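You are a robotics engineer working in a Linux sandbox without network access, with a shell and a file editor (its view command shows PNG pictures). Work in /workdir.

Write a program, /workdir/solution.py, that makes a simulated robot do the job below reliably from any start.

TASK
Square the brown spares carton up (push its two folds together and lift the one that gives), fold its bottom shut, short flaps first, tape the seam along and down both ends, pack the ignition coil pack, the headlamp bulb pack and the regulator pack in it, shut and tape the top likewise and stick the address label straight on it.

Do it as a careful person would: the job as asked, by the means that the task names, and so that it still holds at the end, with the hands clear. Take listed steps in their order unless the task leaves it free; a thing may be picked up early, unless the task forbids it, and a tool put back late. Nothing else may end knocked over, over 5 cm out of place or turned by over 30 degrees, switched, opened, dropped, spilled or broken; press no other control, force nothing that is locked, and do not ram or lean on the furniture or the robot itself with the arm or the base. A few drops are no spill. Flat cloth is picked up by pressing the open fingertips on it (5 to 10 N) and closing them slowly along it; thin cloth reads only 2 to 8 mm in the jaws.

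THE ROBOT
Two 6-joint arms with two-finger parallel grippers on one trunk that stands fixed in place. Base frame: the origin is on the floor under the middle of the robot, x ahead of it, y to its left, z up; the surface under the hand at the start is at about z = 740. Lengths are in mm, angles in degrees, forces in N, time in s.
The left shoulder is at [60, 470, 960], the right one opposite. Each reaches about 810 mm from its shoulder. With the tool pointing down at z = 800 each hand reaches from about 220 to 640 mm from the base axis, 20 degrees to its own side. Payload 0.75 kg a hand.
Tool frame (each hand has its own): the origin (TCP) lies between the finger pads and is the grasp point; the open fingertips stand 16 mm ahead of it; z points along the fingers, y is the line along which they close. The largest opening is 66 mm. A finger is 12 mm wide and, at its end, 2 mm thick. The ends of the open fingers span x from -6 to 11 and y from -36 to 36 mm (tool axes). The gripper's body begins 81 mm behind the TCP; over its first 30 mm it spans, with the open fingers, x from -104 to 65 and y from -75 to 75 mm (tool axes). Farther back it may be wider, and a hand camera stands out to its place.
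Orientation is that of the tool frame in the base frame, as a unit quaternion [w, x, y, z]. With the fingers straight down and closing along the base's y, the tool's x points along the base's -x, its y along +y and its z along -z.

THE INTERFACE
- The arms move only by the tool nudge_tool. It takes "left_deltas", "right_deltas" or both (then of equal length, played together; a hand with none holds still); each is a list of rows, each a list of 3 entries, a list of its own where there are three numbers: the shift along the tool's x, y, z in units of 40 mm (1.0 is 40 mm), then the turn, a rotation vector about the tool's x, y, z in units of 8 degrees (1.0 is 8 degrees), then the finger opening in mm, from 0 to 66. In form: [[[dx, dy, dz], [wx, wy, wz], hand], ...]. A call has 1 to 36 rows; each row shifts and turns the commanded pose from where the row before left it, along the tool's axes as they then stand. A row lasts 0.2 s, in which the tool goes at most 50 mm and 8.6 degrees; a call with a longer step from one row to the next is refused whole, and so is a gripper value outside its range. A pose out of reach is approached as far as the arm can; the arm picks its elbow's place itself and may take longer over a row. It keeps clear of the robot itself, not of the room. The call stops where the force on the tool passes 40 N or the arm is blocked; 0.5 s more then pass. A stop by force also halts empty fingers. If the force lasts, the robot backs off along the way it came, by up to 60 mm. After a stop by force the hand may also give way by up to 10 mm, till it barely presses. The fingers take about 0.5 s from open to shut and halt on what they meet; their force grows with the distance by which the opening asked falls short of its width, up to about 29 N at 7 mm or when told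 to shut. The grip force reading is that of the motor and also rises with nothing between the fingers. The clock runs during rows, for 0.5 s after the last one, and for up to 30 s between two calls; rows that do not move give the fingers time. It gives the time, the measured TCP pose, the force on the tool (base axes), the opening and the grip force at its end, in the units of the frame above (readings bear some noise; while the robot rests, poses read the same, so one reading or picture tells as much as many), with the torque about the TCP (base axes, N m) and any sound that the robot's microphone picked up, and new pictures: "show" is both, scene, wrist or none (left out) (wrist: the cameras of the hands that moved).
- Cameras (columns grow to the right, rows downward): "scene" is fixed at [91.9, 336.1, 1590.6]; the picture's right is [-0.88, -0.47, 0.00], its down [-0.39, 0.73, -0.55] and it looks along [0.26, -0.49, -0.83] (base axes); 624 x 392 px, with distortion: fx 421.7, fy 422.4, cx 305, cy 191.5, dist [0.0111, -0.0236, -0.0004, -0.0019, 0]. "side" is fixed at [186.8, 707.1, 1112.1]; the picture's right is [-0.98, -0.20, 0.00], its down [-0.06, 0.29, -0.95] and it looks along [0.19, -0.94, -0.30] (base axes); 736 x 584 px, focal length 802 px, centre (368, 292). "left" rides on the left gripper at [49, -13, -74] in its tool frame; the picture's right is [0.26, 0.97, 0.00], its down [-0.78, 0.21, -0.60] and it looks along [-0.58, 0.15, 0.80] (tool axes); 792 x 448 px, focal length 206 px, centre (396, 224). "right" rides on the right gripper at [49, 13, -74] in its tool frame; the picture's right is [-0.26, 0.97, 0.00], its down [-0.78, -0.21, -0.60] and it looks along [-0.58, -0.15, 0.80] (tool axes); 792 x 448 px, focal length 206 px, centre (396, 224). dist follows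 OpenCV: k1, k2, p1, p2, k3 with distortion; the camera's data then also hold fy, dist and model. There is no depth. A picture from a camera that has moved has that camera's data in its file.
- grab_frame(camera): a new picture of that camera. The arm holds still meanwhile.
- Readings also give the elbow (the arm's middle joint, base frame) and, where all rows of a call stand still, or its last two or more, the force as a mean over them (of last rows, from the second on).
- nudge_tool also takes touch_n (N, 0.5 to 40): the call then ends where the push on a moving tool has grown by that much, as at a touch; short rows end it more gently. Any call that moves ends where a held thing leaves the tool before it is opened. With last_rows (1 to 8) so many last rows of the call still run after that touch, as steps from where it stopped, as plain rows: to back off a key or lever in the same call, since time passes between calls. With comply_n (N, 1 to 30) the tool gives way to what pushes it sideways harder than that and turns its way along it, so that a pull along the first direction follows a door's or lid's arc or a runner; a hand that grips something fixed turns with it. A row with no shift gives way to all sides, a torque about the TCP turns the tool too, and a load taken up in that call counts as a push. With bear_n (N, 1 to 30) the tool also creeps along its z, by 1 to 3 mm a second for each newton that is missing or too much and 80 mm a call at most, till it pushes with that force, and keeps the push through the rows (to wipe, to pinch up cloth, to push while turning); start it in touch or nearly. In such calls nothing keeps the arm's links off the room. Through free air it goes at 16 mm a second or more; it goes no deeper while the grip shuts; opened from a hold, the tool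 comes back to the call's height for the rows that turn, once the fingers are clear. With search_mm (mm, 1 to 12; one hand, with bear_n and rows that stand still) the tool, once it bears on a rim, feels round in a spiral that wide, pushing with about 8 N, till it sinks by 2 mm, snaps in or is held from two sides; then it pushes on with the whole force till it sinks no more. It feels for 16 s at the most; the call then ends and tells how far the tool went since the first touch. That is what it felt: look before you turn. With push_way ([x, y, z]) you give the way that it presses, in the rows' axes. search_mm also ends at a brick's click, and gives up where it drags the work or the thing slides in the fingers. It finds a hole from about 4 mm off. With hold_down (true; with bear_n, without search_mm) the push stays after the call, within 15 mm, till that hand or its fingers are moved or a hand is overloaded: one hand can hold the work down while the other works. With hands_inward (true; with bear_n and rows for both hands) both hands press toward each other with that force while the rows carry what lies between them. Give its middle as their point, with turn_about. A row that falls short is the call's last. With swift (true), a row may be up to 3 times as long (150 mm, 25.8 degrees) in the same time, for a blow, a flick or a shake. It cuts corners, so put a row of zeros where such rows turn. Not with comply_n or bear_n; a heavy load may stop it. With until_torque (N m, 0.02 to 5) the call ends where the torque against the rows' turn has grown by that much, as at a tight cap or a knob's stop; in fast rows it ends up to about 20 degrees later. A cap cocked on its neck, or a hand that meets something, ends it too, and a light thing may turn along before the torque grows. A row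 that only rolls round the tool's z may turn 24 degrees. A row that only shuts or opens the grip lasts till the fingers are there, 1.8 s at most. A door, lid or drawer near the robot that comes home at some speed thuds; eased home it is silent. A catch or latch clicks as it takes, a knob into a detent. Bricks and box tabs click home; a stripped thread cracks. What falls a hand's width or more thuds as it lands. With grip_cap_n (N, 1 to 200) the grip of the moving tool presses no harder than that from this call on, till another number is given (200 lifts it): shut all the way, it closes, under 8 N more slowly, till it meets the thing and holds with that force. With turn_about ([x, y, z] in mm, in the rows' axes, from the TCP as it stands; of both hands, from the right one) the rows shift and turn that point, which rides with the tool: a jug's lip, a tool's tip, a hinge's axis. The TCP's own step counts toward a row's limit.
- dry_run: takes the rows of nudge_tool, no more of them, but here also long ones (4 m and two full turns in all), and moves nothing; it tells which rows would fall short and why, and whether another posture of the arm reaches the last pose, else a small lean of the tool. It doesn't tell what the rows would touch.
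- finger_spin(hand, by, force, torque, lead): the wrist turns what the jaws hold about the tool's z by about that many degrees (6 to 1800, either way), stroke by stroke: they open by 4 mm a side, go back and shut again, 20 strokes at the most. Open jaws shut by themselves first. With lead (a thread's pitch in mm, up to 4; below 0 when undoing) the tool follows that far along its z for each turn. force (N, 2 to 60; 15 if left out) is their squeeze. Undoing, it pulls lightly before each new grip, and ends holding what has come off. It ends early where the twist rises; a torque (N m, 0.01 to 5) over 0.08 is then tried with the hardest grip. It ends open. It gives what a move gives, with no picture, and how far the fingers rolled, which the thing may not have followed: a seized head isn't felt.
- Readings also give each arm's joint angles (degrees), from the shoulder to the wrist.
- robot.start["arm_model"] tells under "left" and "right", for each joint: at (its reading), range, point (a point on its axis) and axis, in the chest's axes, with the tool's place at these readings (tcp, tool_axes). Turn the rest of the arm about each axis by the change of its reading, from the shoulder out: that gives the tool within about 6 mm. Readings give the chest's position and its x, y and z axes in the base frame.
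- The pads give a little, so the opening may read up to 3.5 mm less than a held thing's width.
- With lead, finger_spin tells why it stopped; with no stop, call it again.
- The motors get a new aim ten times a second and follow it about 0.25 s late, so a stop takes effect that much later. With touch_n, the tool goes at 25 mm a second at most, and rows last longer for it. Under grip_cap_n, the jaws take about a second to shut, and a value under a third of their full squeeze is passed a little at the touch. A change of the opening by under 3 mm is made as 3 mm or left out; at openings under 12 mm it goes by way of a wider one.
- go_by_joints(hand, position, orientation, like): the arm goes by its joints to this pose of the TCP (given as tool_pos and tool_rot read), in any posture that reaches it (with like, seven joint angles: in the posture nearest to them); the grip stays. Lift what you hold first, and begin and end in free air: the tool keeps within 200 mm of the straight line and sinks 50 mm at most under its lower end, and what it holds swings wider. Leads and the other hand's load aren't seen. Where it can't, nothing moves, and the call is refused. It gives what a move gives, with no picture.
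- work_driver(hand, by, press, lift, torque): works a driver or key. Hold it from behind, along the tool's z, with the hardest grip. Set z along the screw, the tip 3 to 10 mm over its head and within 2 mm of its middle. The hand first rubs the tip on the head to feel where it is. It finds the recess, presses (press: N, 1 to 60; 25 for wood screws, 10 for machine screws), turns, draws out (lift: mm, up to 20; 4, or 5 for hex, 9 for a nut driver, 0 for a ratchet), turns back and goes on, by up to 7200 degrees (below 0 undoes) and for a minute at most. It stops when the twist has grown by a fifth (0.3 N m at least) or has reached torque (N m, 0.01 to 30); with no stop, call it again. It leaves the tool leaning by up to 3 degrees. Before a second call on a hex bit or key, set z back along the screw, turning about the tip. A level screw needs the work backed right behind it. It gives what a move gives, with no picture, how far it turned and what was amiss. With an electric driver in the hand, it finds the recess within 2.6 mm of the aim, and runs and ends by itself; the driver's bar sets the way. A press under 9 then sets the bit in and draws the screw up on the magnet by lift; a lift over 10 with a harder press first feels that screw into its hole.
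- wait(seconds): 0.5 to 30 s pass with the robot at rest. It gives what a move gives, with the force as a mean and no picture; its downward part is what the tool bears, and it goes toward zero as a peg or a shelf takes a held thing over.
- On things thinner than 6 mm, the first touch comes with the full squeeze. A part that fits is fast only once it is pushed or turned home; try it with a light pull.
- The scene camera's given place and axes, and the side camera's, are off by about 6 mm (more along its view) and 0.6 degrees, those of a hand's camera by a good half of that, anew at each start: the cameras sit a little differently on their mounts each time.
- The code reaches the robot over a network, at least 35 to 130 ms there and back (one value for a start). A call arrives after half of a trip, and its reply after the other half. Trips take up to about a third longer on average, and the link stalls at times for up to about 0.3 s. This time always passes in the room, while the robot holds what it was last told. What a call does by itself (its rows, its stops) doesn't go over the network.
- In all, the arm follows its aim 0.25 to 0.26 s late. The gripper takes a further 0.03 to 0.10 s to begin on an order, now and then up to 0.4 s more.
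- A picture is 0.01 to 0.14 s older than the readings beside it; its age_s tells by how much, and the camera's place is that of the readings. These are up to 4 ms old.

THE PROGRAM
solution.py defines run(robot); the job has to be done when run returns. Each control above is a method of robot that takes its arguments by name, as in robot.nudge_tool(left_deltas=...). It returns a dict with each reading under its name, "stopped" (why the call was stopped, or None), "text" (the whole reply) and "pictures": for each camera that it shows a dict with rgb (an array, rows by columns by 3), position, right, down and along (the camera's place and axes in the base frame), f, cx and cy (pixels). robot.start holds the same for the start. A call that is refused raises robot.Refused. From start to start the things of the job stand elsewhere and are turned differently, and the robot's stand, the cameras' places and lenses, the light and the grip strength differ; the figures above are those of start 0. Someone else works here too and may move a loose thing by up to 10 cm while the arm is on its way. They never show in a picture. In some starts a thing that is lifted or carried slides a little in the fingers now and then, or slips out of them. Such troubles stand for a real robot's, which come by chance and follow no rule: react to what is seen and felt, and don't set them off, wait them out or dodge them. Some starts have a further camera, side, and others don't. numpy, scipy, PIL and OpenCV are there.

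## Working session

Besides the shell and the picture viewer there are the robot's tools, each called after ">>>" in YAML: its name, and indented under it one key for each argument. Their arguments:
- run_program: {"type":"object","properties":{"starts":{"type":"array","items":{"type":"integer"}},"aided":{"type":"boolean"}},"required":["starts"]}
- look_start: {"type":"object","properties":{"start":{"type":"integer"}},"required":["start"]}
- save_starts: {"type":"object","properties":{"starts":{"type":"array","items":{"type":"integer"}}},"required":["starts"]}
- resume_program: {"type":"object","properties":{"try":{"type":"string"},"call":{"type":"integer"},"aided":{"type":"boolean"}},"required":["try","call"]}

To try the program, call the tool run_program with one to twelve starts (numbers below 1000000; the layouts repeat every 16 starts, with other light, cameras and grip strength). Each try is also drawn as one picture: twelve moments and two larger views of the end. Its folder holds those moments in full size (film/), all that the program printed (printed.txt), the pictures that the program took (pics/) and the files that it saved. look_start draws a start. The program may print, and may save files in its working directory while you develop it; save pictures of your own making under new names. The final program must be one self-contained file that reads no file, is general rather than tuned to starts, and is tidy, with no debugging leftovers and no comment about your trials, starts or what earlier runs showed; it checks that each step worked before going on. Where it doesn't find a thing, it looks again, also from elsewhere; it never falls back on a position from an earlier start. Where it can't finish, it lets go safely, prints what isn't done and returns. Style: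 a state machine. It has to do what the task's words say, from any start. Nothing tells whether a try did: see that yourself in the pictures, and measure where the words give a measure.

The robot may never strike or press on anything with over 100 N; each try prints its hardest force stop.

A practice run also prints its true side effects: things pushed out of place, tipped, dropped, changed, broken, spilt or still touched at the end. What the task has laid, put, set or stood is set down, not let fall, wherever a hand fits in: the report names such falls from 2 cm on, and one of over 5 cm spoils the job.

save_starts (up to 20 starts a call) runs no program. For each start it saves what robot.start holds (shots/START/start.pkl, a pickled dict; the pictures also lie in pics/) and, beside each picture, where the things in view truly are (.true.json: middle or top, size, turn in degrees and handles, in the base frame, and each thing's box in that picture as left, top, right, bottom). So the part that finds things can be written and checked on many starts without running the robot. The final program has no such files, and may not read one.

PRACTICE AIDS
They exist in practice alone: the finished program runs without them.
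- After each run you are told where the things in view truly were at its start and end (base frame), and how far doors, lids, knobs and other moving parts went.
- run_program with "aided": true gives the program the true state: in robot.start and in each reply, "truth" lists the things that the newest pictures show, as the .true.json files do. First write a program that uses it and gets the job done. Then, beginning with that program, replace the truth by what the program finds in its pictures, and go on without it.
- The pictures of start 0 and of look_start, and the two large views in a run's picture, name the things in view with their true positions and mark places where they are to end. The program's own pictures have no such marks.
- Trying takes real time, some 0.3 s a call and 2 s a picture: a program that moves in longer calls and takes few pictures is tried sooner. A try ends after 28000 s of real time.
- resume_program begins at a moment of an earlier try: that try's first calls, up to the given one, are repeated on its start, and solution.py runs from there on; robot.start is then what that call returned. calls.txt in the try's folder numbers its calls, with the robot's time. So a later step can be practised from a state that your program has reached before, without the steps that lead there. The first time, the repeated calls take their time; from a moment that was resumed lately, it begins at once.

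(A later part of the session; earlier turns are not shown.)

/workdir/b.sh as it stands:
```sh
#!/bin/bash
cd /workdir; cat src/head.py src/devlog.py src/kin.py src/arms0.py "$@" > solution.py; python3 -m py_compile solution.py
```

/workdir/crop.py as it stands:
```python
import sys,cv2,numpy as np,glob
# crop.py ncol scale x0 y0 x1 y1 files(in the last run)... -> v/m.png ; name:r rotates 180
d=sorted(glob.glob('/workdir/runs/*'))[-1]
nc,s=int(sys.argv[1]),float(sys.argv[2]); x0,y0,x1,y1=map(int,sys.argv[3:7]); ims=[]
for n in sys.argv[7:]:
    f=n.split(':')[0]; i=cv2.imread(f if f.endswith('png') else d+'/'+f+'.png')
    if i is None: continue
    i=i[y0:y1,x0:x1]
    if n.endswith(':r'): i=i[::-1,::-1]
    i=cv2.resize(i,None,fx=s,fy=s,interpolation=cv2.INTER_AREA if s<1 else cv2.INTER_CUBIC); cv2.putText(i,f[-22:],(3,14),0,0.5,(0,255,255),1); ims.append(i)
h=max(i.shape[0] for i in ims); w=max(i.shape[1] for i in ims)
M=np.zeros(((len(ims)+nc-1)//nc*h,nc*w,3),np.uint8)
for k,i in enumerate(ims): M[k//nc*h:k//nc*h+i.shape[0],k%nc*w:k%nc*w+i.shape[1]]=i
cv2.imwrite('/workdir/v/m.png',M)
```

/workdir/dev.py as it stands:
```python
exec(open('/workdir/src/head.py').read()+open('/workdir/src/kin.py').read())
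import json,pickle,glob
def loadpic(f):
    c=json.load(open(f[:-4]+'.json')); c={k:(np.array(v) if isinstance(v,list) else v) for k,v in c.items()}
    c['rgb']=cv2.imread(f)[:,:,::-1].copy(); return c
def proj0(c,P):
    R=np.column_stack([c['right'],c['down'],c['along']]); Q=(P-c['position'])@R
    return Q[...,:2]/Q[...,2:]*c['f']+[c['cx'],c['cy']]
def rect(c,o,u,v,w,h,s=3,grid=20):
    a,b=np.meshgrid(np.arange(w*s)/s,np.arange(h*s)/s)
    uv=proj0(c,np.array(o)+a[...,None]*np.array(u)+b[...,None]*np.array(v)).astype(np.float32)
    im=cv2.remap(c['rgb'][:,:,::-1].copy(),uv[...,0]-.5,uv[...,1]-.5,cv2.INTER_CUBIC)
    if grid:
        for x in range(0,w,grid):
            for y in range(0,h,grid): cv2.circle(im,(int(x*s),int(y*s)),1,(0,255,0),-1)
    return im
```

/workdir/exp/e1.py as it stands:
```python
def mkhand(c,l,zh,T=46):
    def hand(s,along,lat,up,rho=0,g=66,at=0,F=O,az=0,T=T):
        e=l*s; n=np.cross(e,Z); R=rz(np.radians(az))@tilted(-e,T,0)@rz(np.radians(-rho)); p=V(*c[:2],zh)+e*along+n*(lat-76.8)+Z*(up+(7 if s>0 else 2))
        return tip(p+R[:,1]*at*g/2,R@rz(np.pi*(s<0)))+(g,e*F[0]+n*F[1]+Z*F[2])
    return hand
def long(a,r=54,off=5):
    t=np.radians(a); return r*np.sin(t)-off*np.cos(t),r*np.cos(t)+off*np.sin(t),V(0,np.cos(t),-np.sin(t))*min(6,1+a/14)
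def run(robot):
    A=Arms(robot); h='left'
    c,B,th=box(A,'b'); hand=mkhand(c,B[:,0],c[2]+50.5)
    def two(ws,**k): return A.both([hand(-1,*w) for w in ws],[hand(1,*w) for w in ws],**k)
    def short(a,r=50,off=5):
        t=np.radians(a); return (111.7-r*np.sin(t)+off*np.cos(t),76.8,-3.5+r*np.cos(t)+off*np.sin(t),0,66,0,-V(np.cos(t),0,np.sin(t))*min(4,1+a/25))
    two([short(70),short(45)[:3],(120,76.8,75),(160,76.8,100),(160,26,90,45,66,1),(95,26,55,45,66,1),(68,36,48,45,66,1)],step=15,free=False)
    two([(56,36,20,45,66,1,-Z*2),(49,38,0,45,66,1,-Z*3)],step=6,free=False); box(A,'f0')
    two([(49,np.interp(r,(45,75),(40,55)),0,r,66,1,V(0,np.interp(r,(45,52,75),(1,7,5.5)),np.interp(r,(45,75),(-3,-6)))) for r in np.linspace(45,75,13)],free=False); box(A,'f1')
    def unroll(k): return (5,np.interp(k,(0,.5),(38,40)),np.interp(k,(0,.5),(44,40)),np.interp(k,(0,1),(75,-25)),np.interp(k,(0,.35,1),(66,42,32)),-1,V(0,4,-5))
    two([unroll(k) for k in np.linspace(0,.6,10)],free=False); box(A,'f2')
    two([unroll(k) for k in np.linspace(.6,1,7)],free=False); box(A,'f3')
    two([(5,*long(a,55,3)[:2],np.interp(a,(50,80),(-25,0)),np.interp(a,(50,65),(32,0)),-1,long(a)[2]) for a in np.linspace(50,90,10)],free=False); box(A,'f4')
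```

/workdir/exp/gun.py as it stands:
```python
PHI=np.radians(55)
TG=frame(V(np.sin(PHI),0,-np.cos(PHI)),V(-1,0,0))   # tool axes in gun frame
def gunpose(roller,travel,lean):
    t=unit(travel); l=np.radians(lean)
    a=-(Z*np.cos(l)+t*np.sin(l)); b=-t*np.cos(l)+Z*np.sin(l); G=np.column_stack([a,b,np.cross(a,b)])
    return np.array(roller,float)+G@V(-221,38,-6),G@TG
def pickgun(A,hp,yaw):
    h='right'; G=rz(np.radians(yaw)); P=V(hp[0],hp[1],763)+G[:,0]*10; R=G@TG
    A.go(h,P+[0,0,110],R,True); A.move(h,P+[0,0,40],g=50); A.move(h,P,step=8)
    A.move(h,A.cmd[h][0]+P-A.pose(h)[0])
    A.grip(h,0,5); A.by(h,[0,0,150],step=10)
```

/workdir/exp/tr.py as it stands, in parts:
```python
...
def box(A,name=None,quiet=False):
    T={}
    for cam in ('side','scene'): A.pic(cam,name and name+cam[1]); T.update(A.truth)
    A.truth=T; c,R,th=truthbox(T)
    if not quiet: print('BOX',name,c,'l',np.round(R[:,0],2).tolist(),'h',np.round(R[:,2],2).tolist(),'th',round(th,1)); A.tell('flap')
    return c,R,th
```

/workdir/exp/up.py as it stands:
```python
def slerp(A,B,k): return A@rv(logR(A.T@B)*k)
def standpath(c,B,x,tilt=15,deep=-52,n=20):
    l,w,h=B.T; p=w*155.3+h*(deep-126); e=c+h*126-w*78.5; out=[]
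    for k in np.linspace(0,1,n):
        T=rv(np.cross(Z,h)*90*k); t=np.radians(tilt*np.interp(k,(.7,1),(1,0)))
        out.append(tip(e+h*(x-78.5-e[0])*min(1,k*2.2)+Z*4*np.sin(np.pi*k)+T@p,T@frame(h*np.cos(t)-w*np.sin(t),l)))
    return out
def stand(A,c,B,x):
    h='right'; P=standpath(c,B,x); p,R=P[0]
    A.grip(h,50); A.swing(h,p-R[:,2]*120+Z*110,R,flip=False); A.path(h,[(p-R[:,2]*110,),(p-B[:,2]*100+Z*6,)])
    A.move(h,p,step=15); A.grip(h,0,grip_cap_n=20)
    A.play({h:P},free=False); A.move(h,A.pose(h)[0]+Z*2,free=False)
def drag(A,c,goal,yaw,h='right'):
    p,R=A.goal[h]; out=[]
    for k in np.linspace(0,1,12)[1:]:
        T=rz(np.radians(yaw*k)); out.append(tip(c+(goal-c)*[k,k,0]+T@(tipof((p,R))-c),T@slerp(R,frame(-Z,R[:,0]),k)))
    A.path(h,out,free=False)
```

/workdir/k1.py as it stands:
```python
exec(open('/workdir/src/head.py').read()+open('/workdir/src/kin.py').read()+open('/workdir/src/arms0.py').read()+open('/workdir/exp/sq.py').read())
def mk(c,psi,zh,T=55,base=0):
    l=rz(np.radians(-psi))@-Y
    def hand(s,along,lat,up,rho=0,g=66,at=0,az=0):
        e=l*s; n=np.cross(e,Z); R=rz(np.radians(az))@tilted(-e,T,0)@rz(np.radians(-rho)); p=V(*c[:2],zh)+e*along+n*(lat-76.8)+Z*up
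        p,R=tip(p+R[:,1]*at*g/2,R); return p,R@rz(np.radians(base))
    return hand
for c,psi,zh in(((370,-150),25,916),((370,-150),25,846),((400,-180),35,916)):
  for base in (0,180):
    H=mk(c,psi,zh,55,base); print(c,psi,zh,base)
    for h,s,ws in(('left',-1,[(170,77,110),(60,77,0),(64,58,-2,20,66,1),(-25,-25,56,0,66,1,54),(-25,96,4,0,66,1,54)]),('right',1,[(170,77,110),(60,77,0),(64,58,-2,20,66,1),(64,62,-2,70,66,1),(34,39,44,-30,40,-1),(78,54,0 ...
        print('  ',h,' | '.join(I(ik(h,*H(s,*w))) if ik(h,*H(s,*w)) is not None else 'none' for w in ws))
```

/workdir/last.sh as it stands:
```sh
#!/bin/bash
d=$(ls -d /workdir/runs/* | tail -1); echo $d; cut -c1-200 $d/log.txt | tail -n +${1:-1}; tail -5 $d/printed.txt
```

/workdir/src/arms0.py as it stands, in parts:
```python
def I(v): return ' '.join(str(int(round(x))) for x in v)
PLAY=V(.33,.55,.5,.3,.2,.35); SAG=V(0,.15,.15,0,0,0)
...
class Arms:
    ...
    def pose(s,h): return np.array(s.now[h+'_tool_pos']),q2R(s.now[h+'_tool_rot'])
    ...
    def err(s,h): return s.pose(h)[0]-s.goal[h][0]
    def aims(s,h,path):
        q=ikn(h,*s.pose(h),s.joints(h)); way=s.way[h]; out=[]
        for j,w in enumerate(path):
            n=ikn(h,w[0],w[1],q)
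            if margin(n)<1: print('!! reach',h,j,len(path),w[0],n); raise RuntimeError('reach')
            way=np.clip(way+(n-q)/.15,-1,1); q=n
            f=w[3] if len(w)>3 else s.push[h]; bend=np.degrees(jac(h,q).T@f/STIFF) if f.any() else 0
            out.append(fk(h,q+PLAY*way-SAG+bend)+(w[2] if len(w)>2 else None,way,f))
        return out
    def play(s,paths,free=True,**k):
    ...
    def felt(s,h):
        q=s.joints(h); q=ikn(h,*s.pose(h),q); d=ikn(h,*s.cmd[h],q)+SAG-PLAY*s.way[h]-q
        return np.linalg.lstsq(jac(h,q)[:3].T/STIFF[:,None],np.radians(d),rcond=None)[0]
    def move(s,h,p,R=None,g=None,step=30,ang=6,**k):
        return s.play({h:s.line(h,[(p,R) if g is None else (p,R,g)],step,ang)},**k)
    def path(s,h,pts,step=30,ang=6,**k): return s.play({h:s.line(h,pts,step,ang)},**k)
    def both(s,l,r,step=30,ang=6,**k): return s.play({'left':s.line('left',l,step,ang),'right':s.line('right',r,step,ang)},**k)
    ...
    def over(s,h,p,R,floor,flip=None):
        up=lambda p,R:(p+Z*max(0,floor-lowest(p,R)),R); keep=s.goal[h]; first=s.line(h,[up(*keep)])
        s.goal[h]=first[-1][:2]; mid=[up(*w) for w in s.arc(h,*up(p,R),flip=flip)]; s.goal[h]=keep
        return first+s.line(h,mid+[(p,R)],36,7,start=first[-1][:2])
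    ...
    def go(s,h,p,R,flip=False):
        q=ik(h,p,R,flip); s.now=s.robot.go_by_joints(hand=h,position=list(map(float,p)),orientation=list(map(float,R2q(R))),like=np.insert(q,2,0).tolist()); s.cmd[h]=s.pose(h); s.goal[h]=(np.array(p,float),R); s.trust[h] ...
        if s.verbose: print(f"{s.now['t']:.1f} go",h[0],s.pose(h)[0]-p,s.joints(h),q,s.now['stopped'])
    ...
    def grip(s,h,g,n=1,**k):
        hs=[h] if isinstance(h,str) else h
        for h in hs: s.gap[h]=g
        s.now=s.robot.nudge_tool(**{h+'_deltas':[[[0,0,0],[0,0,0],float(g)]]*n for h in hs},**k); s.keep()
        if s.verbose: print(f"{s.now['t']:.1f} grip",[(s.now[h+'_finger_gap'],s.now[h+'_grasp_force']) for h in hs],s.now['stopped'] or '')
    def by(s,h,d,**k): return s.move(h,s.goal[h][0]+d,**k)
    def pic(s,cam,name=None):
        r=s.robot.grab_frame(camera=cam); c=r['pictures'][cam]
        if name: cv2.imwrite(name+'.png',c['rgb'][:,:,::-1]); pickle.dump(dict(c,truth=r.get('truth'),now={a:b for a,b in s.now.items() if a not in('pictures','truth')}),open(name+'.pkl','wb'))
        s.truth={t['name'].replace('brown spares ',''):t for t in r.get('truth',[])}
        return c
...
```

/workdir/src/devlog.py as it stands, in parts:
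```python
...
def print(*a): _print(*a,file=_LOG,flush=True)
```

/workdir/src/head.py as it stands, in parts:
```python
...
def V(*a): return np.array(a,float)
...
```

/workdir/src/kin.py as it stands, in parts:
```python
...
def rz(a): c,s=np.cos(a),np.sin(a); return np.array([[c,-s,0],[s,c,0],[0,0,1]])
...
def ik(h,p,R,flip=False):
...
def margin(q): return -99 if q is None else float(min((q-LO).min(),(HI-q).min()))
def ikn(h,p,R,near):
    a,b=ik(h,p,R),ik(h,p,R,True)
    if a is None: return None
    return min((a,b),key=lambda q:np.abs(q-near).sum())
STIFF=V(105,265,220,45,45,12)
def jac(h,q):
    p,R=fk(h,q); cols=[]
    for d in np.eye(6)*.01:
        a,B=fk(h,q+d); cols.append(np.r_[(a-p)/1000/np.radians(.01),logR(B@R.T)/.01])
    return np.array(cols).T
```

>>> resume_program:
  try: "037_start0"
  call: 61
  aided: true

```text
start 0: the program ran to its end; ended at 109 s after 18 calls; force stops 0; side effects: pk carton back bottom is still touched; pk carton does not stay where it was left; picture: runs/045_start0/film.png
truly, at the start (base frame, mm): brown spares carton middle [387.0, -150.0, 742.0], turned -90.0 degrees; ignition coil pack middle [332.0, 198.0, 770.0], turned -90.0 degrees; brown spares carton inside top [342.0, -150.0, 818.0], turned -90.0 degrees; headlamp bulb pack middle [287.0, 90.0, 771.0], turned -90.0 degrees; regulator pack middle [377.0, 90.0, 767.0], turned -90.0 degrees; address label middle [506.0, 120.0, 815.0], turned -90.0 degrees; small goods board middle [332.0, 130.0, 744.0], turned -90.0 degrees; label feeder middle [532.0, 120.0, 777.0], turned -90.0 degrees; brown spares carton left bottom flap middle [302.0, -115.0, 748.0], turned to 0.0 degrees (shut 90.0, open 0.0); brown spares carton front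 bottom flap middle [298.0, -150.0, 742.0], turned to 0.0 degrees (shut 90.0, open 0.0); brown spares carton left wall middle [387.0, -115.0, 748.0], turned to 2.0 degrees (shut 90.0, open 0.0); brown spares carton left top flap middle [472.0, -115.0, 748.0], turned to 0.0 degrees (shut 90.0, open 0.0); brown spares carton back bottom flap middle [298.0, -300.0, 751.0], turned to 0.0 degrees (shut 90.0, open 0.0); brown spares carton back wall middle [387.0, -300.0, 751.0], turned to 178.0 degrees (shut 90.0, open 0.0); brown spares carton front top flap middle [476.0, -150.0, 742.0], turned to 0.0 degrees (shut 90.0, open 0.0); brown spares carton back top flap middle [476.0, -300.0, 751.0], turned to 0.0 degrees (shut 90.0, open 0.0)
truly, at the end (base frame, mm): brown spares carton middle [249.0, -97.0, 882.0], turned -110.0 degrees; ignition coil pack middle [332.0, 198.0, 770.0], turned -90.0 degrees; brown spares carton inside top [326.0, -124.0, 918.0], turned -110.0 degrees; headlamp bulb pack middle [287.0, 90.0, 771.0], turned -90.0 degrees; regulator pack middle [371.0, 86.0, 767.0], turned -87.0 degrees; address label middle [506.0, 120.0, 815.0], turned -90.0 degrees; brown spares carton back bottom flap middle [394.0, -146.0, 954.0], turned to 13.6 degrees (shut 90.0, open 0.0); brown spares carton left bottom flap middle [352.0, -54.0, 924.0], turned to 84.6 degrees (shut 90.0, open 0.0); brown spares carton front bottom flap middle [279.0, -107.0, 960.0], turned to 37.2 degrees (shut 90.0, open 0.0); brown spares carton back wall middle [394.0, -146.0, 865.0], turned to 89.3 degrees (shut 90.0, open 0.0); brown spares carton right bottom flap middle [301.0, -193.0, 922.0], turned to 86.6 degrees (shut 90.0, open 0.0); brown spares carton left wall middle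 [359.0, -16.0, 874.0], turned to 90.7 degrees (shut 90.0, open 0.0); brown spares carton right wall middle [284.0, -227.0, 874.0], turned to 90.7 degrees (shut 90.0, open 0.0); brown spares carton back top flap middle [383.0, -142.0, 777.0], turned to 3.0 degrees (shut 90.0, open 0.0); brown spares carton left top flap middle [351.0, -13.0, 789.0], turned to 0.0 degrees (shut 90.0, open 0.0); brown spares carton front top flap middle [241.0, -94.0, 793.0], turned to 1.0 degrees (shut 90.0, open 0.0)
truly, parts that move: brown spares carton left bottom flap turns from 90 (shut) to 0 (open) degrees: 0 at the start, 0 to 99.5 on the way, 84.6 at the end; brown spares carton front bottom flap turns from 90 (shut) to 0 (open) degrees: 0 at the start, 0 to 79.7 on the way, 37.2 at the end; brown spares carton left wall turns from 90 (shut) to 0 (open) degrees: 2 at the start, 2 to 92.4 on the way, 90.7 at the end; brown spares carton left top flap turns from 90 (shut) to 0 (open) degrees: 0 at the start, 0 to 0 on the way, 0 at the end; brown spares carton back bottom flap turns from 90 (shut) to 0 (open) degrees: 0 at the start, 0 to 42.1 on the way, 13.6 at the end; brown spares carton back wall turns from 90 (shut) to 0 (open) degrees: 178 at the start, 87.6 to 178 on the way, 89.3 at the end; brown spares carton front top flap turns from 90 (shut) to 0 (open) degrees: 0 at the start, 0 to 4.4 on the way, 1 at the end; brown spares carton back top flap turns from 90 (shut) to 0 (open) degrees: 0 at the start, -2 to 3 on the way, 3 at the end
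```

```bash
cd /workdir; ./last.sh 1; python3 crop.py 5 1.2 190 30 440 270 f0c f1c f2c f3c f4c
```

```text
/workdir/runs/045_start0
resumed (np.float64(0.19999999999998863), '/workdir/runs/037_start0/states.pkl')
BOX b [ 366.7 -144.   866.3] l [-0.28, -0.96, 0.0] h [-0.0, 0.0, -1.0] th 87.4
   TRUTH back B:0; front B:0; front T:1; left B:100; left T:0; right B:106; right T:-0
91.4 l 322 -63 993 err -1 2 -1 est -1 1 1 g 65.8 
91.4 r 410 -221 999 err 0 2 -1 est -2 -3 2 g 65.8 
94.0 l 319 -82 946 err -1 2 -1 est 1 -4 -3 g 65.8 
94.0 r 419 -210 956 err 5 -6 5 est 1 5 -9 g 65.8 
BOX f0 [ 364.  -141.   866.3] l [-0.29, -0.96, 0.0] h [-0.0, -0.0, -1.0] th 88.9
   TRUTH back B:4; back T:1; front B:5; front T:0; left B:90; right B:88; right T:-0
97.9 l 330 -106 944 err -19 -7 -9 est 8 4 1 g 66.0 
97.9 r 392 -200 953 err 7 -10 -5 est -3 11 -8 g 66.0 
BOX f1 [ 351.  -145.5  867.4] l [-0.18, -0.98, 0.0] h [0.02, -0.0, -1.0] th 92.4
   TRUTH back B:42; back T:-0; front B:46; front T:4; left B:95; right B:98; right T:-0
102.6 l 380 -102 945 err 26 17 -21 est 0 -7 1 g 38.2 
102.6 r 393 -187 972 err 15 -18 1 est 1 20 -12 g 39.2 
BOX f2 [ 360.2 -119.1  870.3] l [-0.56, -0.83, -0.04] h [0.02, 0.03, -1.0] th 91.3
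   TRUTH back B:14; back T:-0; front B:80; front T:1; left B:89; left T:0; right B:89
105.1 l 369 -114 957 err 20 13 -18 est 0 -4 0 g 35.2 stopped in row 7 (right hand): the held thing left the tool; the commanded pose is now the measured one
105.1 r 379 -169 967 err -6 -7 -12 est -1 5 -2 g 36.0 stopped in row 7 (right hand): the held thing left the tool; the commanded pose is now the measured one
BOX f3 [ 337.5 -107.3  866.3] l [-0.59, -0.8, -0.0] h [0.0, -0.0, -1.0] th 91.1
   TRUTH back B:10; back T:-2; front B:44; left B:85; left T:0; right B:88; right T:-0
108.6 l 357 -124 949 err 6 -2 16 est -1 -2 -11 g 0.0 
108.6 r 397 -169 959 err 14 -3 21 est 2 9 -21 g 4.4 
BOX f4 [ 321.5 -121.6  873.6] l [-0.33, -0.94, -0.0] h [-0.1, 0.04, -0.99] th 90.7
   TRUTH back B:14; back T:3; front B:37; front T:1; left B:85; left T:0; right B:87
```

View /workdir/v/m.png

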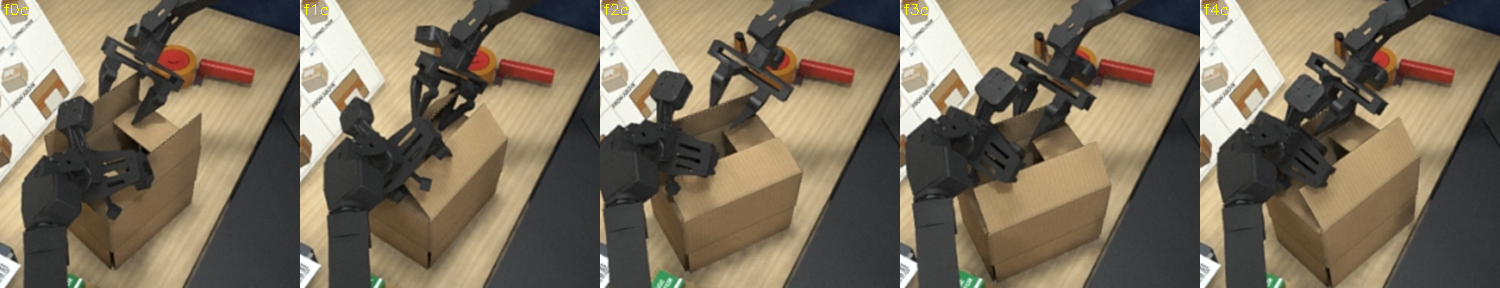

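```bash
cd /workdir
cat > k2.py <<'E'
exec(open('k1.py').read().split('for c,psi')[0])
for c,psi,zh in(((366,-162),16,916),((370,-150),25,846),((400,-180),30,916)):
    H=mk(c,psi,zh,30,0)
    for az in (90,70):
        print(c,az,[I(ik('right',*H(1,25,48,u,r,66,-1 if r>0 else 1,az))) for r in (90,-90) for u in (0,80)])
E
python3 k2.py
python3 - <<'E'
s=open('exp/e1.py').read()
s=s[:s.index("def run")].replace("def mkhand(c,l,zh,T=46)","def mkhand(c,l,zh,T=55)").replace("(up+(7 if s>0 else 2))","up")+'''def run(robot):
    A=Arms(robot); h='right'
    c,B,th=box(A,'b'); hand=mkhand(c,B[:,0],c[2]+50.5)
    A.path(h,[hand(1,78,*long(a)[:2],0,0,0,long(a)[2]*(a-50)/40) for a in(90,70,50)]+[hand(1,90,30,90,0,0)],free=False)
    H=lambda lat,up,F=O:hand(1,25,lat,up+6,RHO,66,-np.sign(RHO),F,80,30)
    A.play({h:[w+(66,) for w in A.over(h,*H(30,80)[:2],c[2]+95,flip=False)]})
    c,B,th=box(A,'f1'); hand=mkhand(c,B[:,0],c[2]+50.5)
    A.path(h,[H(30,55)]); A.path(h,[H(*long(a,47,4)[:2],V(0,0,-7*(a-50)/40)) for a in np.linspace(50,90,8)]+[H(48,3,-Z*13)],free=False)
    c,B,th=box(A,'f2'); hand=mkhand(c,B[:,0],c[2]+50.5)
    L=lambda lat,up,F=O:hand(-1,-25,lat,up,0,66,1,F,54,58)
    A.path('left',[L(-20,60)])
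    for a0,a1 in((0,20),(20,45),(45,65),(65,90)):
        W=[(*long(a,57,6)[:2],V(0,np.cos(np.radians(a)),-np.sin(np.radians(a)))*np.interp(a,(0,12),(0,6))) for a in np.linspace(a0,a1,6)]
        A.both([L(*w) for w in W],[H(48,3,V(0,w[2][1]*.8,-13)) for w in W],free=False); box(A,f'a{a1}')
RHO=90
'''
open('exp/e1.py','w').write(s)
E
```

```text
(366, -162) 90 ['27 37 69 20 97 -48', '27 34 58 21 110 -43', '27 37 69 20 97 132', '27 34 58 21 110 137']
(366, -162) 70 ['24 29 82 26 86 -36', '24 25 72 26 98 -30', '24 29 82 26 86 144', '24 25 72 26 98 150']
(370, -150) 90 ['27 39 78 23 83 -45', '27 33 72 23 94 -41', '27 39 78 23 83 135', '27 33 72 23 94 139']
(370, -150) 70 ['24 32 91 30 71 -34', '24 25 86 28 81 -28', '24 32 91 30 71 146', '24 25 86 28 81 152']
(400, -180) 90 ['22 34 73 23 93 -41', '22 31 63 24 105 -36', '22 34 73 23 93 139', '22 31 63 24 105 144']
(400, -180) 70 ['19 27 86 28 81 -29', '19 22 77 28 92 -23', '19 27 86 28 81 151', '19 22 77 28 92 157']
```

```bash
cd /workdir; ./b.sh exp/sq.py exp/tr.py exp/up.py exp/fl.py exp/gun.py exp/e1.py
```

```text
(no output)
```

>>> resume_program:
  try: "037_start0"
  call: 76
  aided: true

```text
start 0: the program ran to its end; ended at 143 s after 23 calls; force stops 0; side effects: pk carton back bottom is still touched; pk carton front bottom is still touched; picture: runs/046_start0/film.png
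truly, at the start (base frame, mm): brown spares carton middle [387.0, -150.0, 742.0], turned -90.0 degrees; ignition coil pack middle [332.0, 198.0, 770.0], turned -90.0 degrees; brown spares carton inside top [342.0, -150.0, 818.0], turned -90.0 degrees; headlamp bulb pack middle [287.0, 90.0, 771.0], turned -90.0 degrees; regulator pack middle [377.0, 90.0, 767.0], turned -90.0 degrees; address label middle [506.0, 120.0, 815.0], turned -90.0 degrees; small goods board middle [332.0, 130.0, 744.0], turned -90.0 degrees; label feeder middle [532.0, 120.0, 777.0], turned -90.0 degrees; brown spares carton left bottom flap middle [302.0, -115.0, 748.0], turned to 0.0 degrees (shut 90.0, open 0.0); brown spares carton front bottom flap middle [298.0, -150.0, 742.0], turned to 0.0 degrees (shut 90.0, open 0.0); brown spares carton left wall middle [387.0, -115.0, 748.0], turned to 2.0 degrees (shut 90.0, open 0.0); brown spares carton left top flap middle [472.0, -115.0, 748.0], turned to 0.0 degrees (shut 90.0, open 0.0); brown spares carton back bottom flap middle [298.0, -300.0, 751.0], turned to 0.0 degrees (shut 90.0, open 0.0); brown spares carton back wall middle [387.0, -300.0, 751.0], turned to 178.0 degrees (shut 90.0, open 0.0); brown spares carton front top flap middle [476.0, -150.0, 742.0], turned to 0.0 degrees (shut 90.0, open 0.0); brown spares carton back top flap middle [476.0, -300.0, 751.0], turned to 0.0 degrees (shut 90.0, open 0.0)
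truly, at the end (base frame, mm): brown spares carton middle [296.0, -158.0, 866.0], turned -102.0 degrees; ignition coil pack middle [332.0, 198.0, 770.0], turned -90.0 degrees; brown spares carton inside top [371.0, -174.0, 911.0], turned -102.0 degrees; headlamp bulb pack middle [287.0, 90.0, 771.0], turned -90.0 degrees; regulator pack middle [371.0, 86.0, 767.0], turned -87.0 degrees; address label middle [506.0, 120.0, 815.0], turned -90.0 degrees; brown spares carton back bottom flap middle [408.0, -188.0, 917.0], turned to 90.3 degrees (shut 90.0, open 0.0); brown spares carton front bottom flap middle [334.0, -166.0, 917.0], turned to 90.3 degrees (shut 90.0, open 0.0); brown spares carton right bottom flap middle [357.0, -250.0, 913.0], turned to 90.0 degrees (shut 90.0, open 0.0); brown spares carton back wall middle [445.0, -196.0, 866.0], turned to 92.6 degrees (shut 90.0, open 0.0); brown spares carton right wall middle [348.0, -287.0, 866.0], turned to 87.4 degrees (shut 90.0, open 0.0); brown spares carton left bottom flap middle [384.0, -105.0, 913.0], turned to 90.0 degrees (shut 90.0, open 0.0); brown spares carton back top flap middle [448.0, -196.0, 778.0], turned to -3.5 degrees (shut 90.0, open 0.0); brown spares carton left wall middle [393.0, -67.0, 866.0], turned to 87.4 degrees (shut 90.0, open 0.0); brown spares carton front top flap middle [299.0, -159.0, 778.0], turned to 3.9 degrees (shut 90.0, open 0.0); brown spares carton right top flap middle [348.0, -287.0, 781.0], turned to -0.0 degrees (shut 90.0, open 0.0)
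truly, parts that move: brown spares carton left bottom flap turns from 90 (shut) to 0 (open) degrees: 0 at the start, 0 to 90 on the way, 90 at the end; brown spares carton front bottom flap turns from 90 (shut) to 0 (open) degrees: 0 at the start, 0 to 90.3 on the way, 90.3 at the end; brown spares carton left wall turns from 90 (shut) to 0 (open) degrees: 2 at the start, 2 to 87.5 on the way, 87.4 at the end; brown spares carton left top flap turns from 90 (shut) to 0 (open) degrees: 0 at the start, 0 to 0 on the way, 0 at the end; brown spares carton back bottom flap turns from 90 (shut) to 0 (open) degrees: 0 at the start, 0 to 90.3 on the way, 90.3 at the end; brown spares carton back wall turns from 90 (shut) to 0 (open) degrees: 178 at the start, 92.5 to 178 on the way, 92.6 at the end; brown spares carton front top flap turns from 90 (shut) to 0 (open) degrees: 0 at the start, -2.9 to 4 on the way, 3.9 at the end; brown spares carton back top flap turns from 90 (shut) to 0 (open) degrees: 0 at the start, -3.6 to 5.7 on the way, -3.5 at the end
```

```bash
cd /workdir; ./last.sh 1; python3 crop.py 5 1.2 190 30 440 270 f1c f2c a20c a45c a90c
```

```text
/workdir/runs/046_start0
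resumed (np.float64(0.2999999999999545), '/workdir/runs/037_start0/states.pkl')
BOX b [ 365.5 -162.2  866.5] l [-0.27, -0.96, -0.0] h [-0.0, 0.0, -1.0] th 87.4
   TRUTH back B:90; back T:6; front B:1; front T:-3; left B:90; right B:90; right T:-0
122.2 r 383 -272 1016 err 0 2 0 est -1 -2 2 g 0.0 
129.0 r 438 -214 998 err 1 1 -2 est 2 1 0 g 0.0 
BOX f1 [ 378.3 -178.2  866.3] l [-0.21, -0.98, 0.0] h [0.0, -0.0, -1.0] th 87.5
   TRUTH back B:51; back T:2; front B:1; front T:-1; left B:85; right B:89; right T:-0
130.1 r 454 -227 975 err 2 -1 0 est 0 1 -1 g 65.8 
133.1 r 438 -222 924 err 3 1 1 est -1 0 -14 g 66.0 
BOX f2 [ 374.3 -177.5  866.3] l [-0.2, -0.98, 0.0] h [-0.0, -0.0, -1.0] th 87.4
   TRUTH back B:90; back T:-1; front B:1; front T:2; left B:90; right B:90; right T:-0
134.4 l 241 -195 983 err 0 0 -2 est 0 -1 2 g 65.8 
136.8 l 266 -203 979 err -8 -2 -2 est 9 -6 -2 g 65.4 
136.8 r 435 -221 924 err 3 0 1 est -7 0 -13 g 65.6 
BOX a20 [ 371.5 -177.5  866.3] l [-0.2, -0.98, 0.0] h [-0.0, -0.0, -1.0] th 87.4
   TRUTH back B:90; back T:-3; front B:19; front T:3; left B:90; right B:90; right T:-0
138.7 l 287 -208 965 err -9 -2 -5 est 9 -9 -5 g 65.6 
138.7 r 433 -222 924 err 1 0 0 est -4 1 -15 g 66.0 
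BOX a45 [ 370.5 -177.1  866.3] l [-0.2, -0.98, 0.0] h [-0.0, -0.0, -1.0] th 87.4
   TRUTH back B:90; back T:-4; front B:52; front T:4; left B:90; right B:90; right T:-0
140.6 l 298 -211 951 err -11 -2 -3 est 8 -9 -7 g 65.6 
140.6 r 435 -222 924 err 3 -1 1 est -4 0 -13 g 66.0 
BOX a65 [ 373.  -177.5  866.3] l [-0.2, -0.98, 0.0] h [-0.0, -0.0, -1.0] th 87.4
   TRUTH back B:90; back T:-2; front B:72; front T:2; left B:90; right B:90; right T:-0
142.5 l 322 -210 937 err 6 1 6 est 1 -5 -9 g 65.8 
142.5 r 433 -221 924 err 1 0 0 est -1 0 -14 g 66.0 
BOX a90 [ 370.5 -177.1  866.3] l [-0.2, -0.98, 0.0] h [-0.0, -0.0, -1.0] th 87.4
   TRUTH back B:90; back T:-4; front B:90; front T:4; left B:90; right B:90; right T:-0
```

View /workdir/v/m.png

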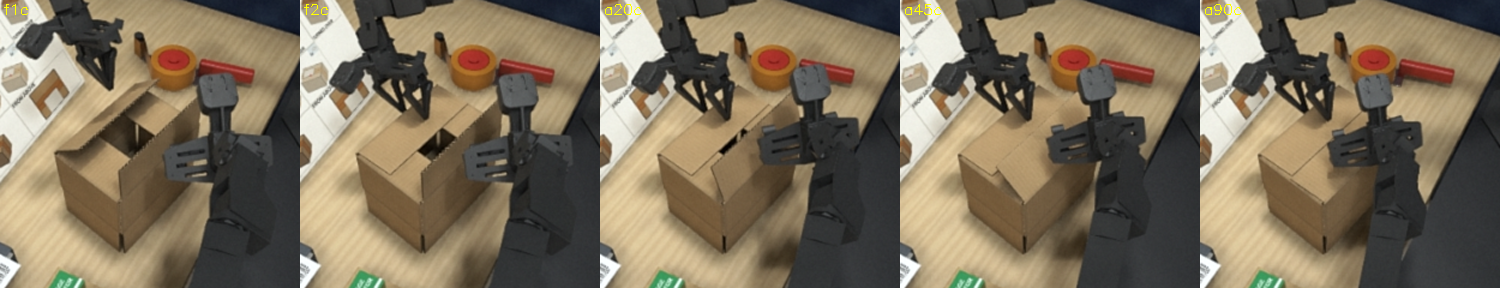

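```bash
cd /workdir
cp exp/e1.py exp/hook46.py
cat > k3.py <<'E'
exec(open('k1.py').read().split('for c,psi')[0]+open('exp/gun.py').read())
for c,psi,zh in(((370,-177),12,918),((370,-150),25,918),((370,-150),25,848),((370,-177),0,918)):
    t=rz(np.radians(-psi))@-Y; C=V(*c,zh); print(c,psi,zh)
    for al,up,lean in((-125,-50,15),(-125,-50,30),(-125,-50,40),(-110,12,30),(0,12,30),(0,12,10),(110,12,30),(125,-50,55),(125,-50,35)):
        P=gunpose(C+t*al+Z*up,t,lean); q=ik('right',*P); print('  ',al,up,lean,'tcp',I(P[0]),'|',q is not None and I(q),round(margin(q)))
E
python3 k3.py; grep -n "gun" -A12 shots/0/pics/*scene.true.json | head -40
```

```text
(370, -177) 12 918
   -125 -50 15 tcp 386 -74 1091 | False -99
   -125 -50 30 tcp 374 -129 1078 | 30 23 65 44 100 37 26
   -125 -50 40 tcp 367 -164 1062 | 24 16 83 50 93 21 33
   -110 12 30 tcp 371 -144 1140 | 29 23 54 46 109 45 17
   0 12 30 tcp 348 -252 1140 | 17 8 75 43 113 30 13
   0 12 10 tcp 364 -177 1154 | 31 31 34 40 130 62 -4
   110 12 30 tcp 325 -359 1140 | 1 0 86 38 121 16 5
   125 -50 55 tcp 305 -454 1026 | -23 5 111 37 114 -30 12
   125 -50 35 tcp 318 -392 1071 | -6 0 101 35 113 -1 13
(370, -150) 25 918
   -125 -50 15 tcp 409 -53 1091 | False -99
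   -125 -50 30 tcp 385 -104 1078 | 32 21 69 45 89 47 37
   -125 -50 40 tcp 370 -137 1062 | 27 12 89 52 80 29 46
   -110 12 30 tcp 378 -118 1140 | 31 19 59 45 97 54 29
   0 12 30 tcp 332 -218 1140 | 21 1 84 45 99 42 27
   0 12 10 tcp 364 -148 1154 | 32 27 40 40 119 72 7
   110 12 30 tcp 285 -317 1140 | 6 -12 99 43 109 30 17
   125 -50 55 tcp 244 -405 1026 | -24 -13 132 45 105 -24 21
   125 -50 35 tcp 271 -347 1071 | -2 -15 116 42 102 11 24
(370, -150) 25 848
   -125 -50 15 tcp 409 -53 1021 | 37 43 39 38 101 64 25
   -125 -50 30 tcp 385 -104 1008 | 32 22 80 46 80 38 46
   -125 -50 40 tcp 370 -137 992 | 27 16 97 54 72 19 54
   -110 12 30 tcp 378 -118 1070 | 31 18 75 45 87 44 39
   0 12 30 tcp 332 -218 1070 | 21 2 97 44 90 32 36
   0 12 10 tcp 364 -148 1084 | 32 22 62 35 106 61 20
   110 12 30 tcp 285 -317 1070 | 6 -11 111 41 99 21 27
   125 -50 55 tcp 244 -405 956 | -24 -3 138 43 94 -35 32
   125 -50 35 tcp 271 -347 1001 | -2 -10 126 41 91 2 35
(370, -177) 0 918
   -125 -50 15 tcp 364 -72 1091 | False -99
   -125 -50 30 tcp 364 -130 1078 | 32 28 58 43 109 31 17
   -125 -50 40 tcp 364 -165 1062 | 26 21 74 48 103 16 23
   -110 12 30 tcp 364 -145 1140 | 30 29 44 47 119 40 7
   0 12 30 tcp 364 -255 1140 | 18 17 63 42 123 24 3
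   0 12 10 tcp 364 -178 1154 | False -99
   110 12 30 tcp 364 -365 1140 | 3 12 70 35 130 9 -4
   125 -50 55 tcp 364 -461 1026 | -17 19 91 34 122 -31 4
   125 -50 35 tcp 364 -398 1071 | -3 12 85 31 121 -7 5
```

```bash
cd /workdir; ls shots/0 shots/0/pics; cat > lay.py <<'E'
from dev import *
LAY={}
for s in range(16):
    T={}
    for f in sorted(glob.glob(f'/workdir/shots/{s}/pics/*.true.json')):
        d=json.load(open(f)); d=d if isinstance(d,list) else d.get('things',d)
        for t in d: T[t['name'].replace('brown spares ','')]=t
    LAY[s]=T
if __name__=='__main__':
    print([k for k in LAY[0] if 'flap' not in k and 'wall' not in k]); 
    for s,T in LAY.items():
        g=[t for n,t in T.items() if 'gun' in n or 'tape' in n]
        if s==0: print(g)
        f=lambda n:(I(T[n]['centre'][:2])+'/'+str(round(T[n]['yaw']))) if n in T else '-'
        I=lambda v:','.join(str(round(x)) for x in v)
        print(s,'C',f('carton'),'B',f('small goods board'),'F',f('label feeder'),'L',f('carton leaflet'),'G',[(I(t['centre'][:2]),t['yaw'],t.get('handles') or t.get('handle')) for t in g])
E
python3 lay.py
```

```text
shots/0:
pics
start.pkl

shots/0/pics:
000_left.json
000_left.png
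000_left.true.json
000_right.json
000_right.png
000_right.true.json
000_scene.json
000_scene.png
000_scene.true.json
000_side.json
000_side.png
000_side.true.json
['carton', 'ignition coil pack', 'carton inside', 'headlamp bulb pack', 'regulator pack', 'address label', 'small goods board', 'label feeder']
[]
0 C 387,-150/-90 B 332,130/-90 F 532,120/-90 L - G []
1 C 440,-147/-103 B 379,210/-84 F 571,181/-94 L - G []
2 C 412,-101/-97 B 392,151/-92 F 614,185/-118 L - G []
3 C 432,-141/-85 B 382,180/-90 F 616,173/-83 L - G []
4 C 420,-65/-81 B 353,256/-104 F 558,204/-111 L - G []
5 C 457,-121/-85 B 391,193/-96 F 608,207/-98 L - G []
6 C 407,-105/-111 B 332,180/-90 F 518,216/-74 L - G []
7 C 447,-124/-87 B 408,188/-8 F 613,197/-63 L - G []
8 C 386,-200/-93 B 338,172/-97 F 531,87/-115 L - G []
9 C 488,-150/-80 B 383,148/-98 F - L - G [('460,-533', 7.0, [[370.0, -561.0, 769.0]])]
10 C 472,-208/-94 B 389,44/-75 F 593,115/-80 L - G []
11 C 376,-180/-99 B 333,154/-93 F 559,102/-84 L - G []
12 C 426,-217/-80 B 382,109/-87 F 577,101/-76 L - G []
13 C 468,-155/-80 B 380,109/-100 F 593,100/-116 L - G []
14 C 458,-138/-85 B 382,180/-90 F 596,169/-110 L - G []
15 C 453,-147/-97 B 399,201/-115 F 622,143/-108 L - G []
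```

```bash
cd /workdir; python3 - <<'E'
s=open('src/arms0.py').read()
s=s.replace("f=w[3] if len(w)>3 else s.push[h]; bend=np.degrees(jac(h,q).T@f/STIFF) if f.any() else 0",
"f=w[3] if len(w)>3 else s.push[h]; ft=f+s.carried(h,w[1]); bend=np.degrees(jac(h,q).T@ft/STIFF) if ft.any() else 0")
s=s.replace("    def aims(s,h,path):","""    def carried(s,h,R):
        w,at=s.mem.get('load'+h,(0,np.zeros(3))); return np.r_[Z*w,np.cross(R@at/1000,Z*w)]
    def aims(s,h,path):""")
s=s.replace("d=ikn(h,*s.cmd[h],q)+SAG-PLAY*s.way[h]-q","d=ikn(h,*s.cmd[h],q)+SAG-PLAY*s.way[h]-q-np.degrees(jac(h,q).T@s.carried(h,s.pose(h)[1])/STIFF)")
open('src/arms0.py','w').write(s)
s=open('exp/hook46.py').read()
open('exp/hd.py','w').write(s[:s.index('def run')])
open('exp/e1.py','w').write('''def gunsee(A,name):
    c,B,th=box(A,name)
    for n,t in A.truth.items():
        if 'tape' in n or 'gun' in n: print('   ',n,{k:v for k,v in t.items() if k not in('name','box')})
    return c,B
def run(robot):
    A=Arms(robot); h='right'
    c,B,th=box(A,'b'); hand=mkhand(c,B[:,0],c[2]+50.5)
    L=lambda al,lat,up,F=O:hand(-1,-al,lat,up,0,66,1,F,54,58)
    A.path('left',[L(42,70,8,-Z*5),L(45,96,8,-Z*5),L(45,96,8,-Z*12)],step=8,free=False); box(A,'f5')
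    A.path(h,[(None,None,None,O),(A.goal[h][0]+V(10,0,70),)],free=False); c,B,th=box(A,'f6')
    A.path(h,[(A.goal[h][0]+V(0,-150,40),)])
    gunsee(A,'g0')
    G=rz(np.radians(6)); P=V(328,-583,763)+G[:,0]*10; R=G@TG
    print(ik(h,P,R),ik(h,P,R,True),ik(h,P+Z*110,R),ik(h,P+Z*250,R))
    A.go(h,P+Z*130,R,True); A.move(h,P+Z*40,g=50); A.move(h,P,step=8); A.move(h,P)
    gunsee(A,'g1'); A.pic('right','g1r')
    A.grip(h,0,grip_cap_n=200); A.mem['loadright']=(5.5,TG.T@V(125,20,6))
    A.by(h,Z*150,step=10); gunsee(A,'g2')
''')
E
./b.sh exp/sq.py exp/tr.py exp/hd.py exp/gun.py exp/e1.py; tail -3 runs/046_start0/calls.txt
```

```text
97 142.5 s nudge_tool
98 142.6 s grab_frame
99 142.7 s grab_frame
```

>>> resume_program:
  try: "046_start0"
  call: 97
  aided: true

```text
start 0: the program crashed; ended at 143 s after 2 calls; force stops 0; side effects: pk carton back bottom is still touched; pk carton front bottom is still touched; picture: runs/047_start0/film.png
truly, at the start (base frame, mm): brown spares carton middle [387.0, -150.0, 742.0], turned -90.0 degrees; ignition coil pack middle [332.0, 198.0, 770.0], turned -90.0 degrees; brown spares carton inside top [342.0, -150.0, 818.0], turned -90.0 degrees; headlamp bulb pack middle [287.0, 90.0, 771.0], turned -90.0 degrees; regulator pack middle [377.0, 90.0, 767.0], turned -90.0 degrees; address label middle [506.0, 120.0, 815.0], turned -90.0 degrees; small goods board middle [332.0, 130.0, 744.0], turned -90.0 degrees; label feeder middle [532.0, 120.0, 777.0], turned -90.0 degrees; brown spares carton left bottom flap middle [302.0, -115.0, 748.0], turned to 0.0 degrees (shut 90.0, open 0.0); brown spares carton front bottom flap middle [298.0, -150.0, 742.0], turned to 0.0 degrees (shut 90.0, open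 0.0); brown spares carton left wall middle [387.0, -115.0, 748.0], turned to 2.0 degrees (shut 90.0, open 0.0); brown spares carton left top flap middle [472.0, -115.0, 748.0], turned to 0.0 degrees (shut 90.0, open 0.0); brown spares carton back bottom flap middle [298.0, -300.0, 751.0], turned to 0.0 degrees (shut 90.0, open 0.0); brown spares carton back wall middle [387.0, -300.0, 751.0], turned to 178.0 degrees (shut 90.0, open 0.0); brown spares carton front top flap middle [476.0, -150.0, 742.0], turned to 0.0 degrees (shut 90.0, open 0.0); brown spares carton back top flap middle [476.0, -300.0, 751.0], turned to 0.0 degrees (shut 90.0, open 0.0)
truly, at the end (base frame, mm): brown spares carton middle [296.0, -158.0, 866.0], turned -102.0 degrees; ignition coil pack middle [332.0, 198.0, 770.0], turned -90.0 degrees; brown spares carton inside top [371.0, -174.0, 911.0], turned -102.0 degrees; headlamp bulb pack middle [287.0, 90.0, 771.0], turned -90.0 degrees; regulator pack middle [371.0, 86.0, 767.0], turned -87.0 degrees; address label middle [506.0, 120.0, 815.0], turned -90.0 degrees; brown spares carton back bottom flap middle [408.0, -188.0, 917.0], turned to 90.3 degrees (shut 90.0, open 0.0); brown spares carton front bottom flap middle [334.0, -166.0, 917.0], turned to 90.3 degrees (shut 90.0, open 0.0); brown spares carton right bottom flap middle [357.0, -250.0, 913.0], turned to 90.0 degrees (shut 90.0, open 0.0); brown spares carton back wall middle [445.0, -196.0, 866.0], turned to 92.6 degrees (shut 90.0, open 0.0); brown spares carton right wall middle [348.0, -287.0, 866.0], turned to 87.4 degrees (shut 90.0, open 0.0); brown spares carton left bottom flap middle [384.0, -105.0, 913.0], turned to 90.0 degrees (shut 90.0, open 0.0); brown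 spares carton back top flap middle [448.0, -196.0, 778.0], turned to -3.5 degrees (shut 90.0, open 0.0); brown spares carton left wall middle [393.0, -67.0, 866.0], turned to 87.4 degrees (shut 90.0, open 0.0); brown spares carton front top flap middle [299.0, -159.0, 778.0], turned to 3.9 degrees (shut 90.0, open 0.0); brown spares carton right top flap middle [348.0, -287.0, 781.0], turned to -0.0 degrees (shut 90.0, open 0.0)
truly, parts that move: brown spares carton left bottom flap turns from 90 (shut) to 0 (open) degrees: 0 at the start, 0 to 90 on the way, 90 at the end; brown spares carton front bottom flap turns from 90 (shut) to 0 (open) degrees: 0 at the start, 0 to 90.3 on the way, 90.3 at the end; brown spares carton left wall turns from 90 (shut) to 0 (open) degrees: 2 at the start, 2 to 87.5 on the way, 87.4 at the end; brown spares carton left top flap turns from 90 (shut) to 0 (open) degrees: 0 at the start, 0 to 0 on the way, 0 at the end; brown spares carton back bottom flap turns from 90 (shut) to 0 (open) degrees: 0 at the start, 0 to 90.3 on the way, 90.3 at the end; brown spares carton back wall turns from 90 (shut) to 0 (open) degrees: 178 at the start, 92.5 to 178 on the way, 92.6 at the end; brown spares carton front top flap turns from 90 (shut) to 0 (open) degrees: 0 at the start, -2.9 to 4 on the way, 3.9 at the end; brown spares carton back top flap turns from 90 (shut) to 0 (open) degrees: 0 at the start, -3.6 to 5.7 on the way, -3.5 at the end
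Traceback (most recent call last):
  File "solution.py", line 275, in run
    A.path('left',[L(42,70,8,-Z*5),L(45,96,8,-Z*5),L(45,96,8,-Z*12)],step=8,free=False); box(A,'f5')
    ~~~~~~^^^^^^^^^^^^^^^^^^^^^^^^^^^^^^^^^^^^^^^^^^^^^^^^^^^^^^^^^^^^^^^^^^^^^^^^^^^^^
  File "solution.py", line 144, in path
    def path(s,h,pts,step=30,ang=6,**k): return s.play({h:s.line(h,pts,step,ang)},**k)
                                                ~~~~~~^^^^^^^^^^^^^^^^^^^^^^^^^^^^^^^^
  File "solution.py", line 102, in play
    aims={h:s.aims(h,v) for h,v in paths.items()}
            ~~~~~~^^^^^
  File "solution.py", line 94, in aims
    if margin(n)<1: print('!! reach',h,j,len(path),w[0],n); raise RuntimeError('reach')
                                                            ^^^^^^^^^^^^^^^^^^^^^^^^^^^
RuntimeError: reach
```

```bash
cd /workdir; ./last.sh 1; python3 crop.py 3 1.5 170 0 500 270 f6c g1c g2c
```

```text
/workdir/runs/047_start0
resumed (np.float64(0.30000000000001137), '/workdir/runs/046_start0/states.pkl')
BOX b [ 370.5 -177.1  866.3] l [-0.2, -0.98, 0.0] h [-0.0, -0.0, -1.0] th 87.4
   TRUTH back B:90; back T:-4; front B:90; front T:4; left B:90; right B:90; right T:-0
!! reach left 5 12 [ 340.5 -235.2  933.3] None
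            ~~~~~~^^^^^
  File "solution.py", line 94, in aims
    if margin(n)<1: print('!! reach',h,j,len(path),w[0],n); raise RuntimeError('reach')
                                                            ^^^^^^^^^^^^^^^^^^^^^^^^^^^
RuntimeError: reach[ WARN:0@0.008] global loadsave.cpp:275 findDecoder imread_('/workdir/runs/047_start0/f6c.png'): can't open/read file: check file path/integrity
[ WARN:0@0.008] global loadsave.cpp:275 findDecoder imread_('/workdir/runs/047_start0/g1c.png'): can't open/read file: check file path/integrity
[ WARN:0@0.008] global loadsave.cpp:275 findDecoder imread_('/workdir/runs/047_start0/g2c.png'): can't open/read file: check file path/integrity
Traceback (most recent call last):
  File "/workdir/crop.py", line 11, in <module>
    h=max(i.shape[0] for i in ims); w=max(i.shape[1] for i in ims)
ValueError: max() iterable argument is empty
```

View /workdir/v/m.png

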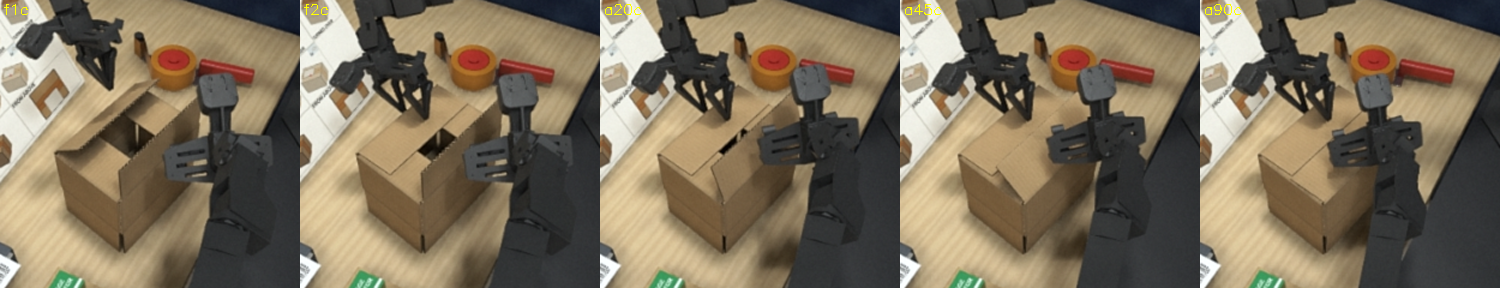

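```bash
cd /workdir; sed -i 's/L(42,70,8,-Z\*5),L(45,96,8,-Z\*5),L(45,96,8,-Z\*12)/L(2,70,8,-Z*5),L(0,94,8,-Z*5),L(0,94,8,-Z*12)/; s/1,F,54,58)/1,F,48,63)/' exp/e1.py; ./b.sh exp/sq.py exp/tr.py exp/hd.py exp/gun.py exp/e1.py
```

```text
(no output)
```

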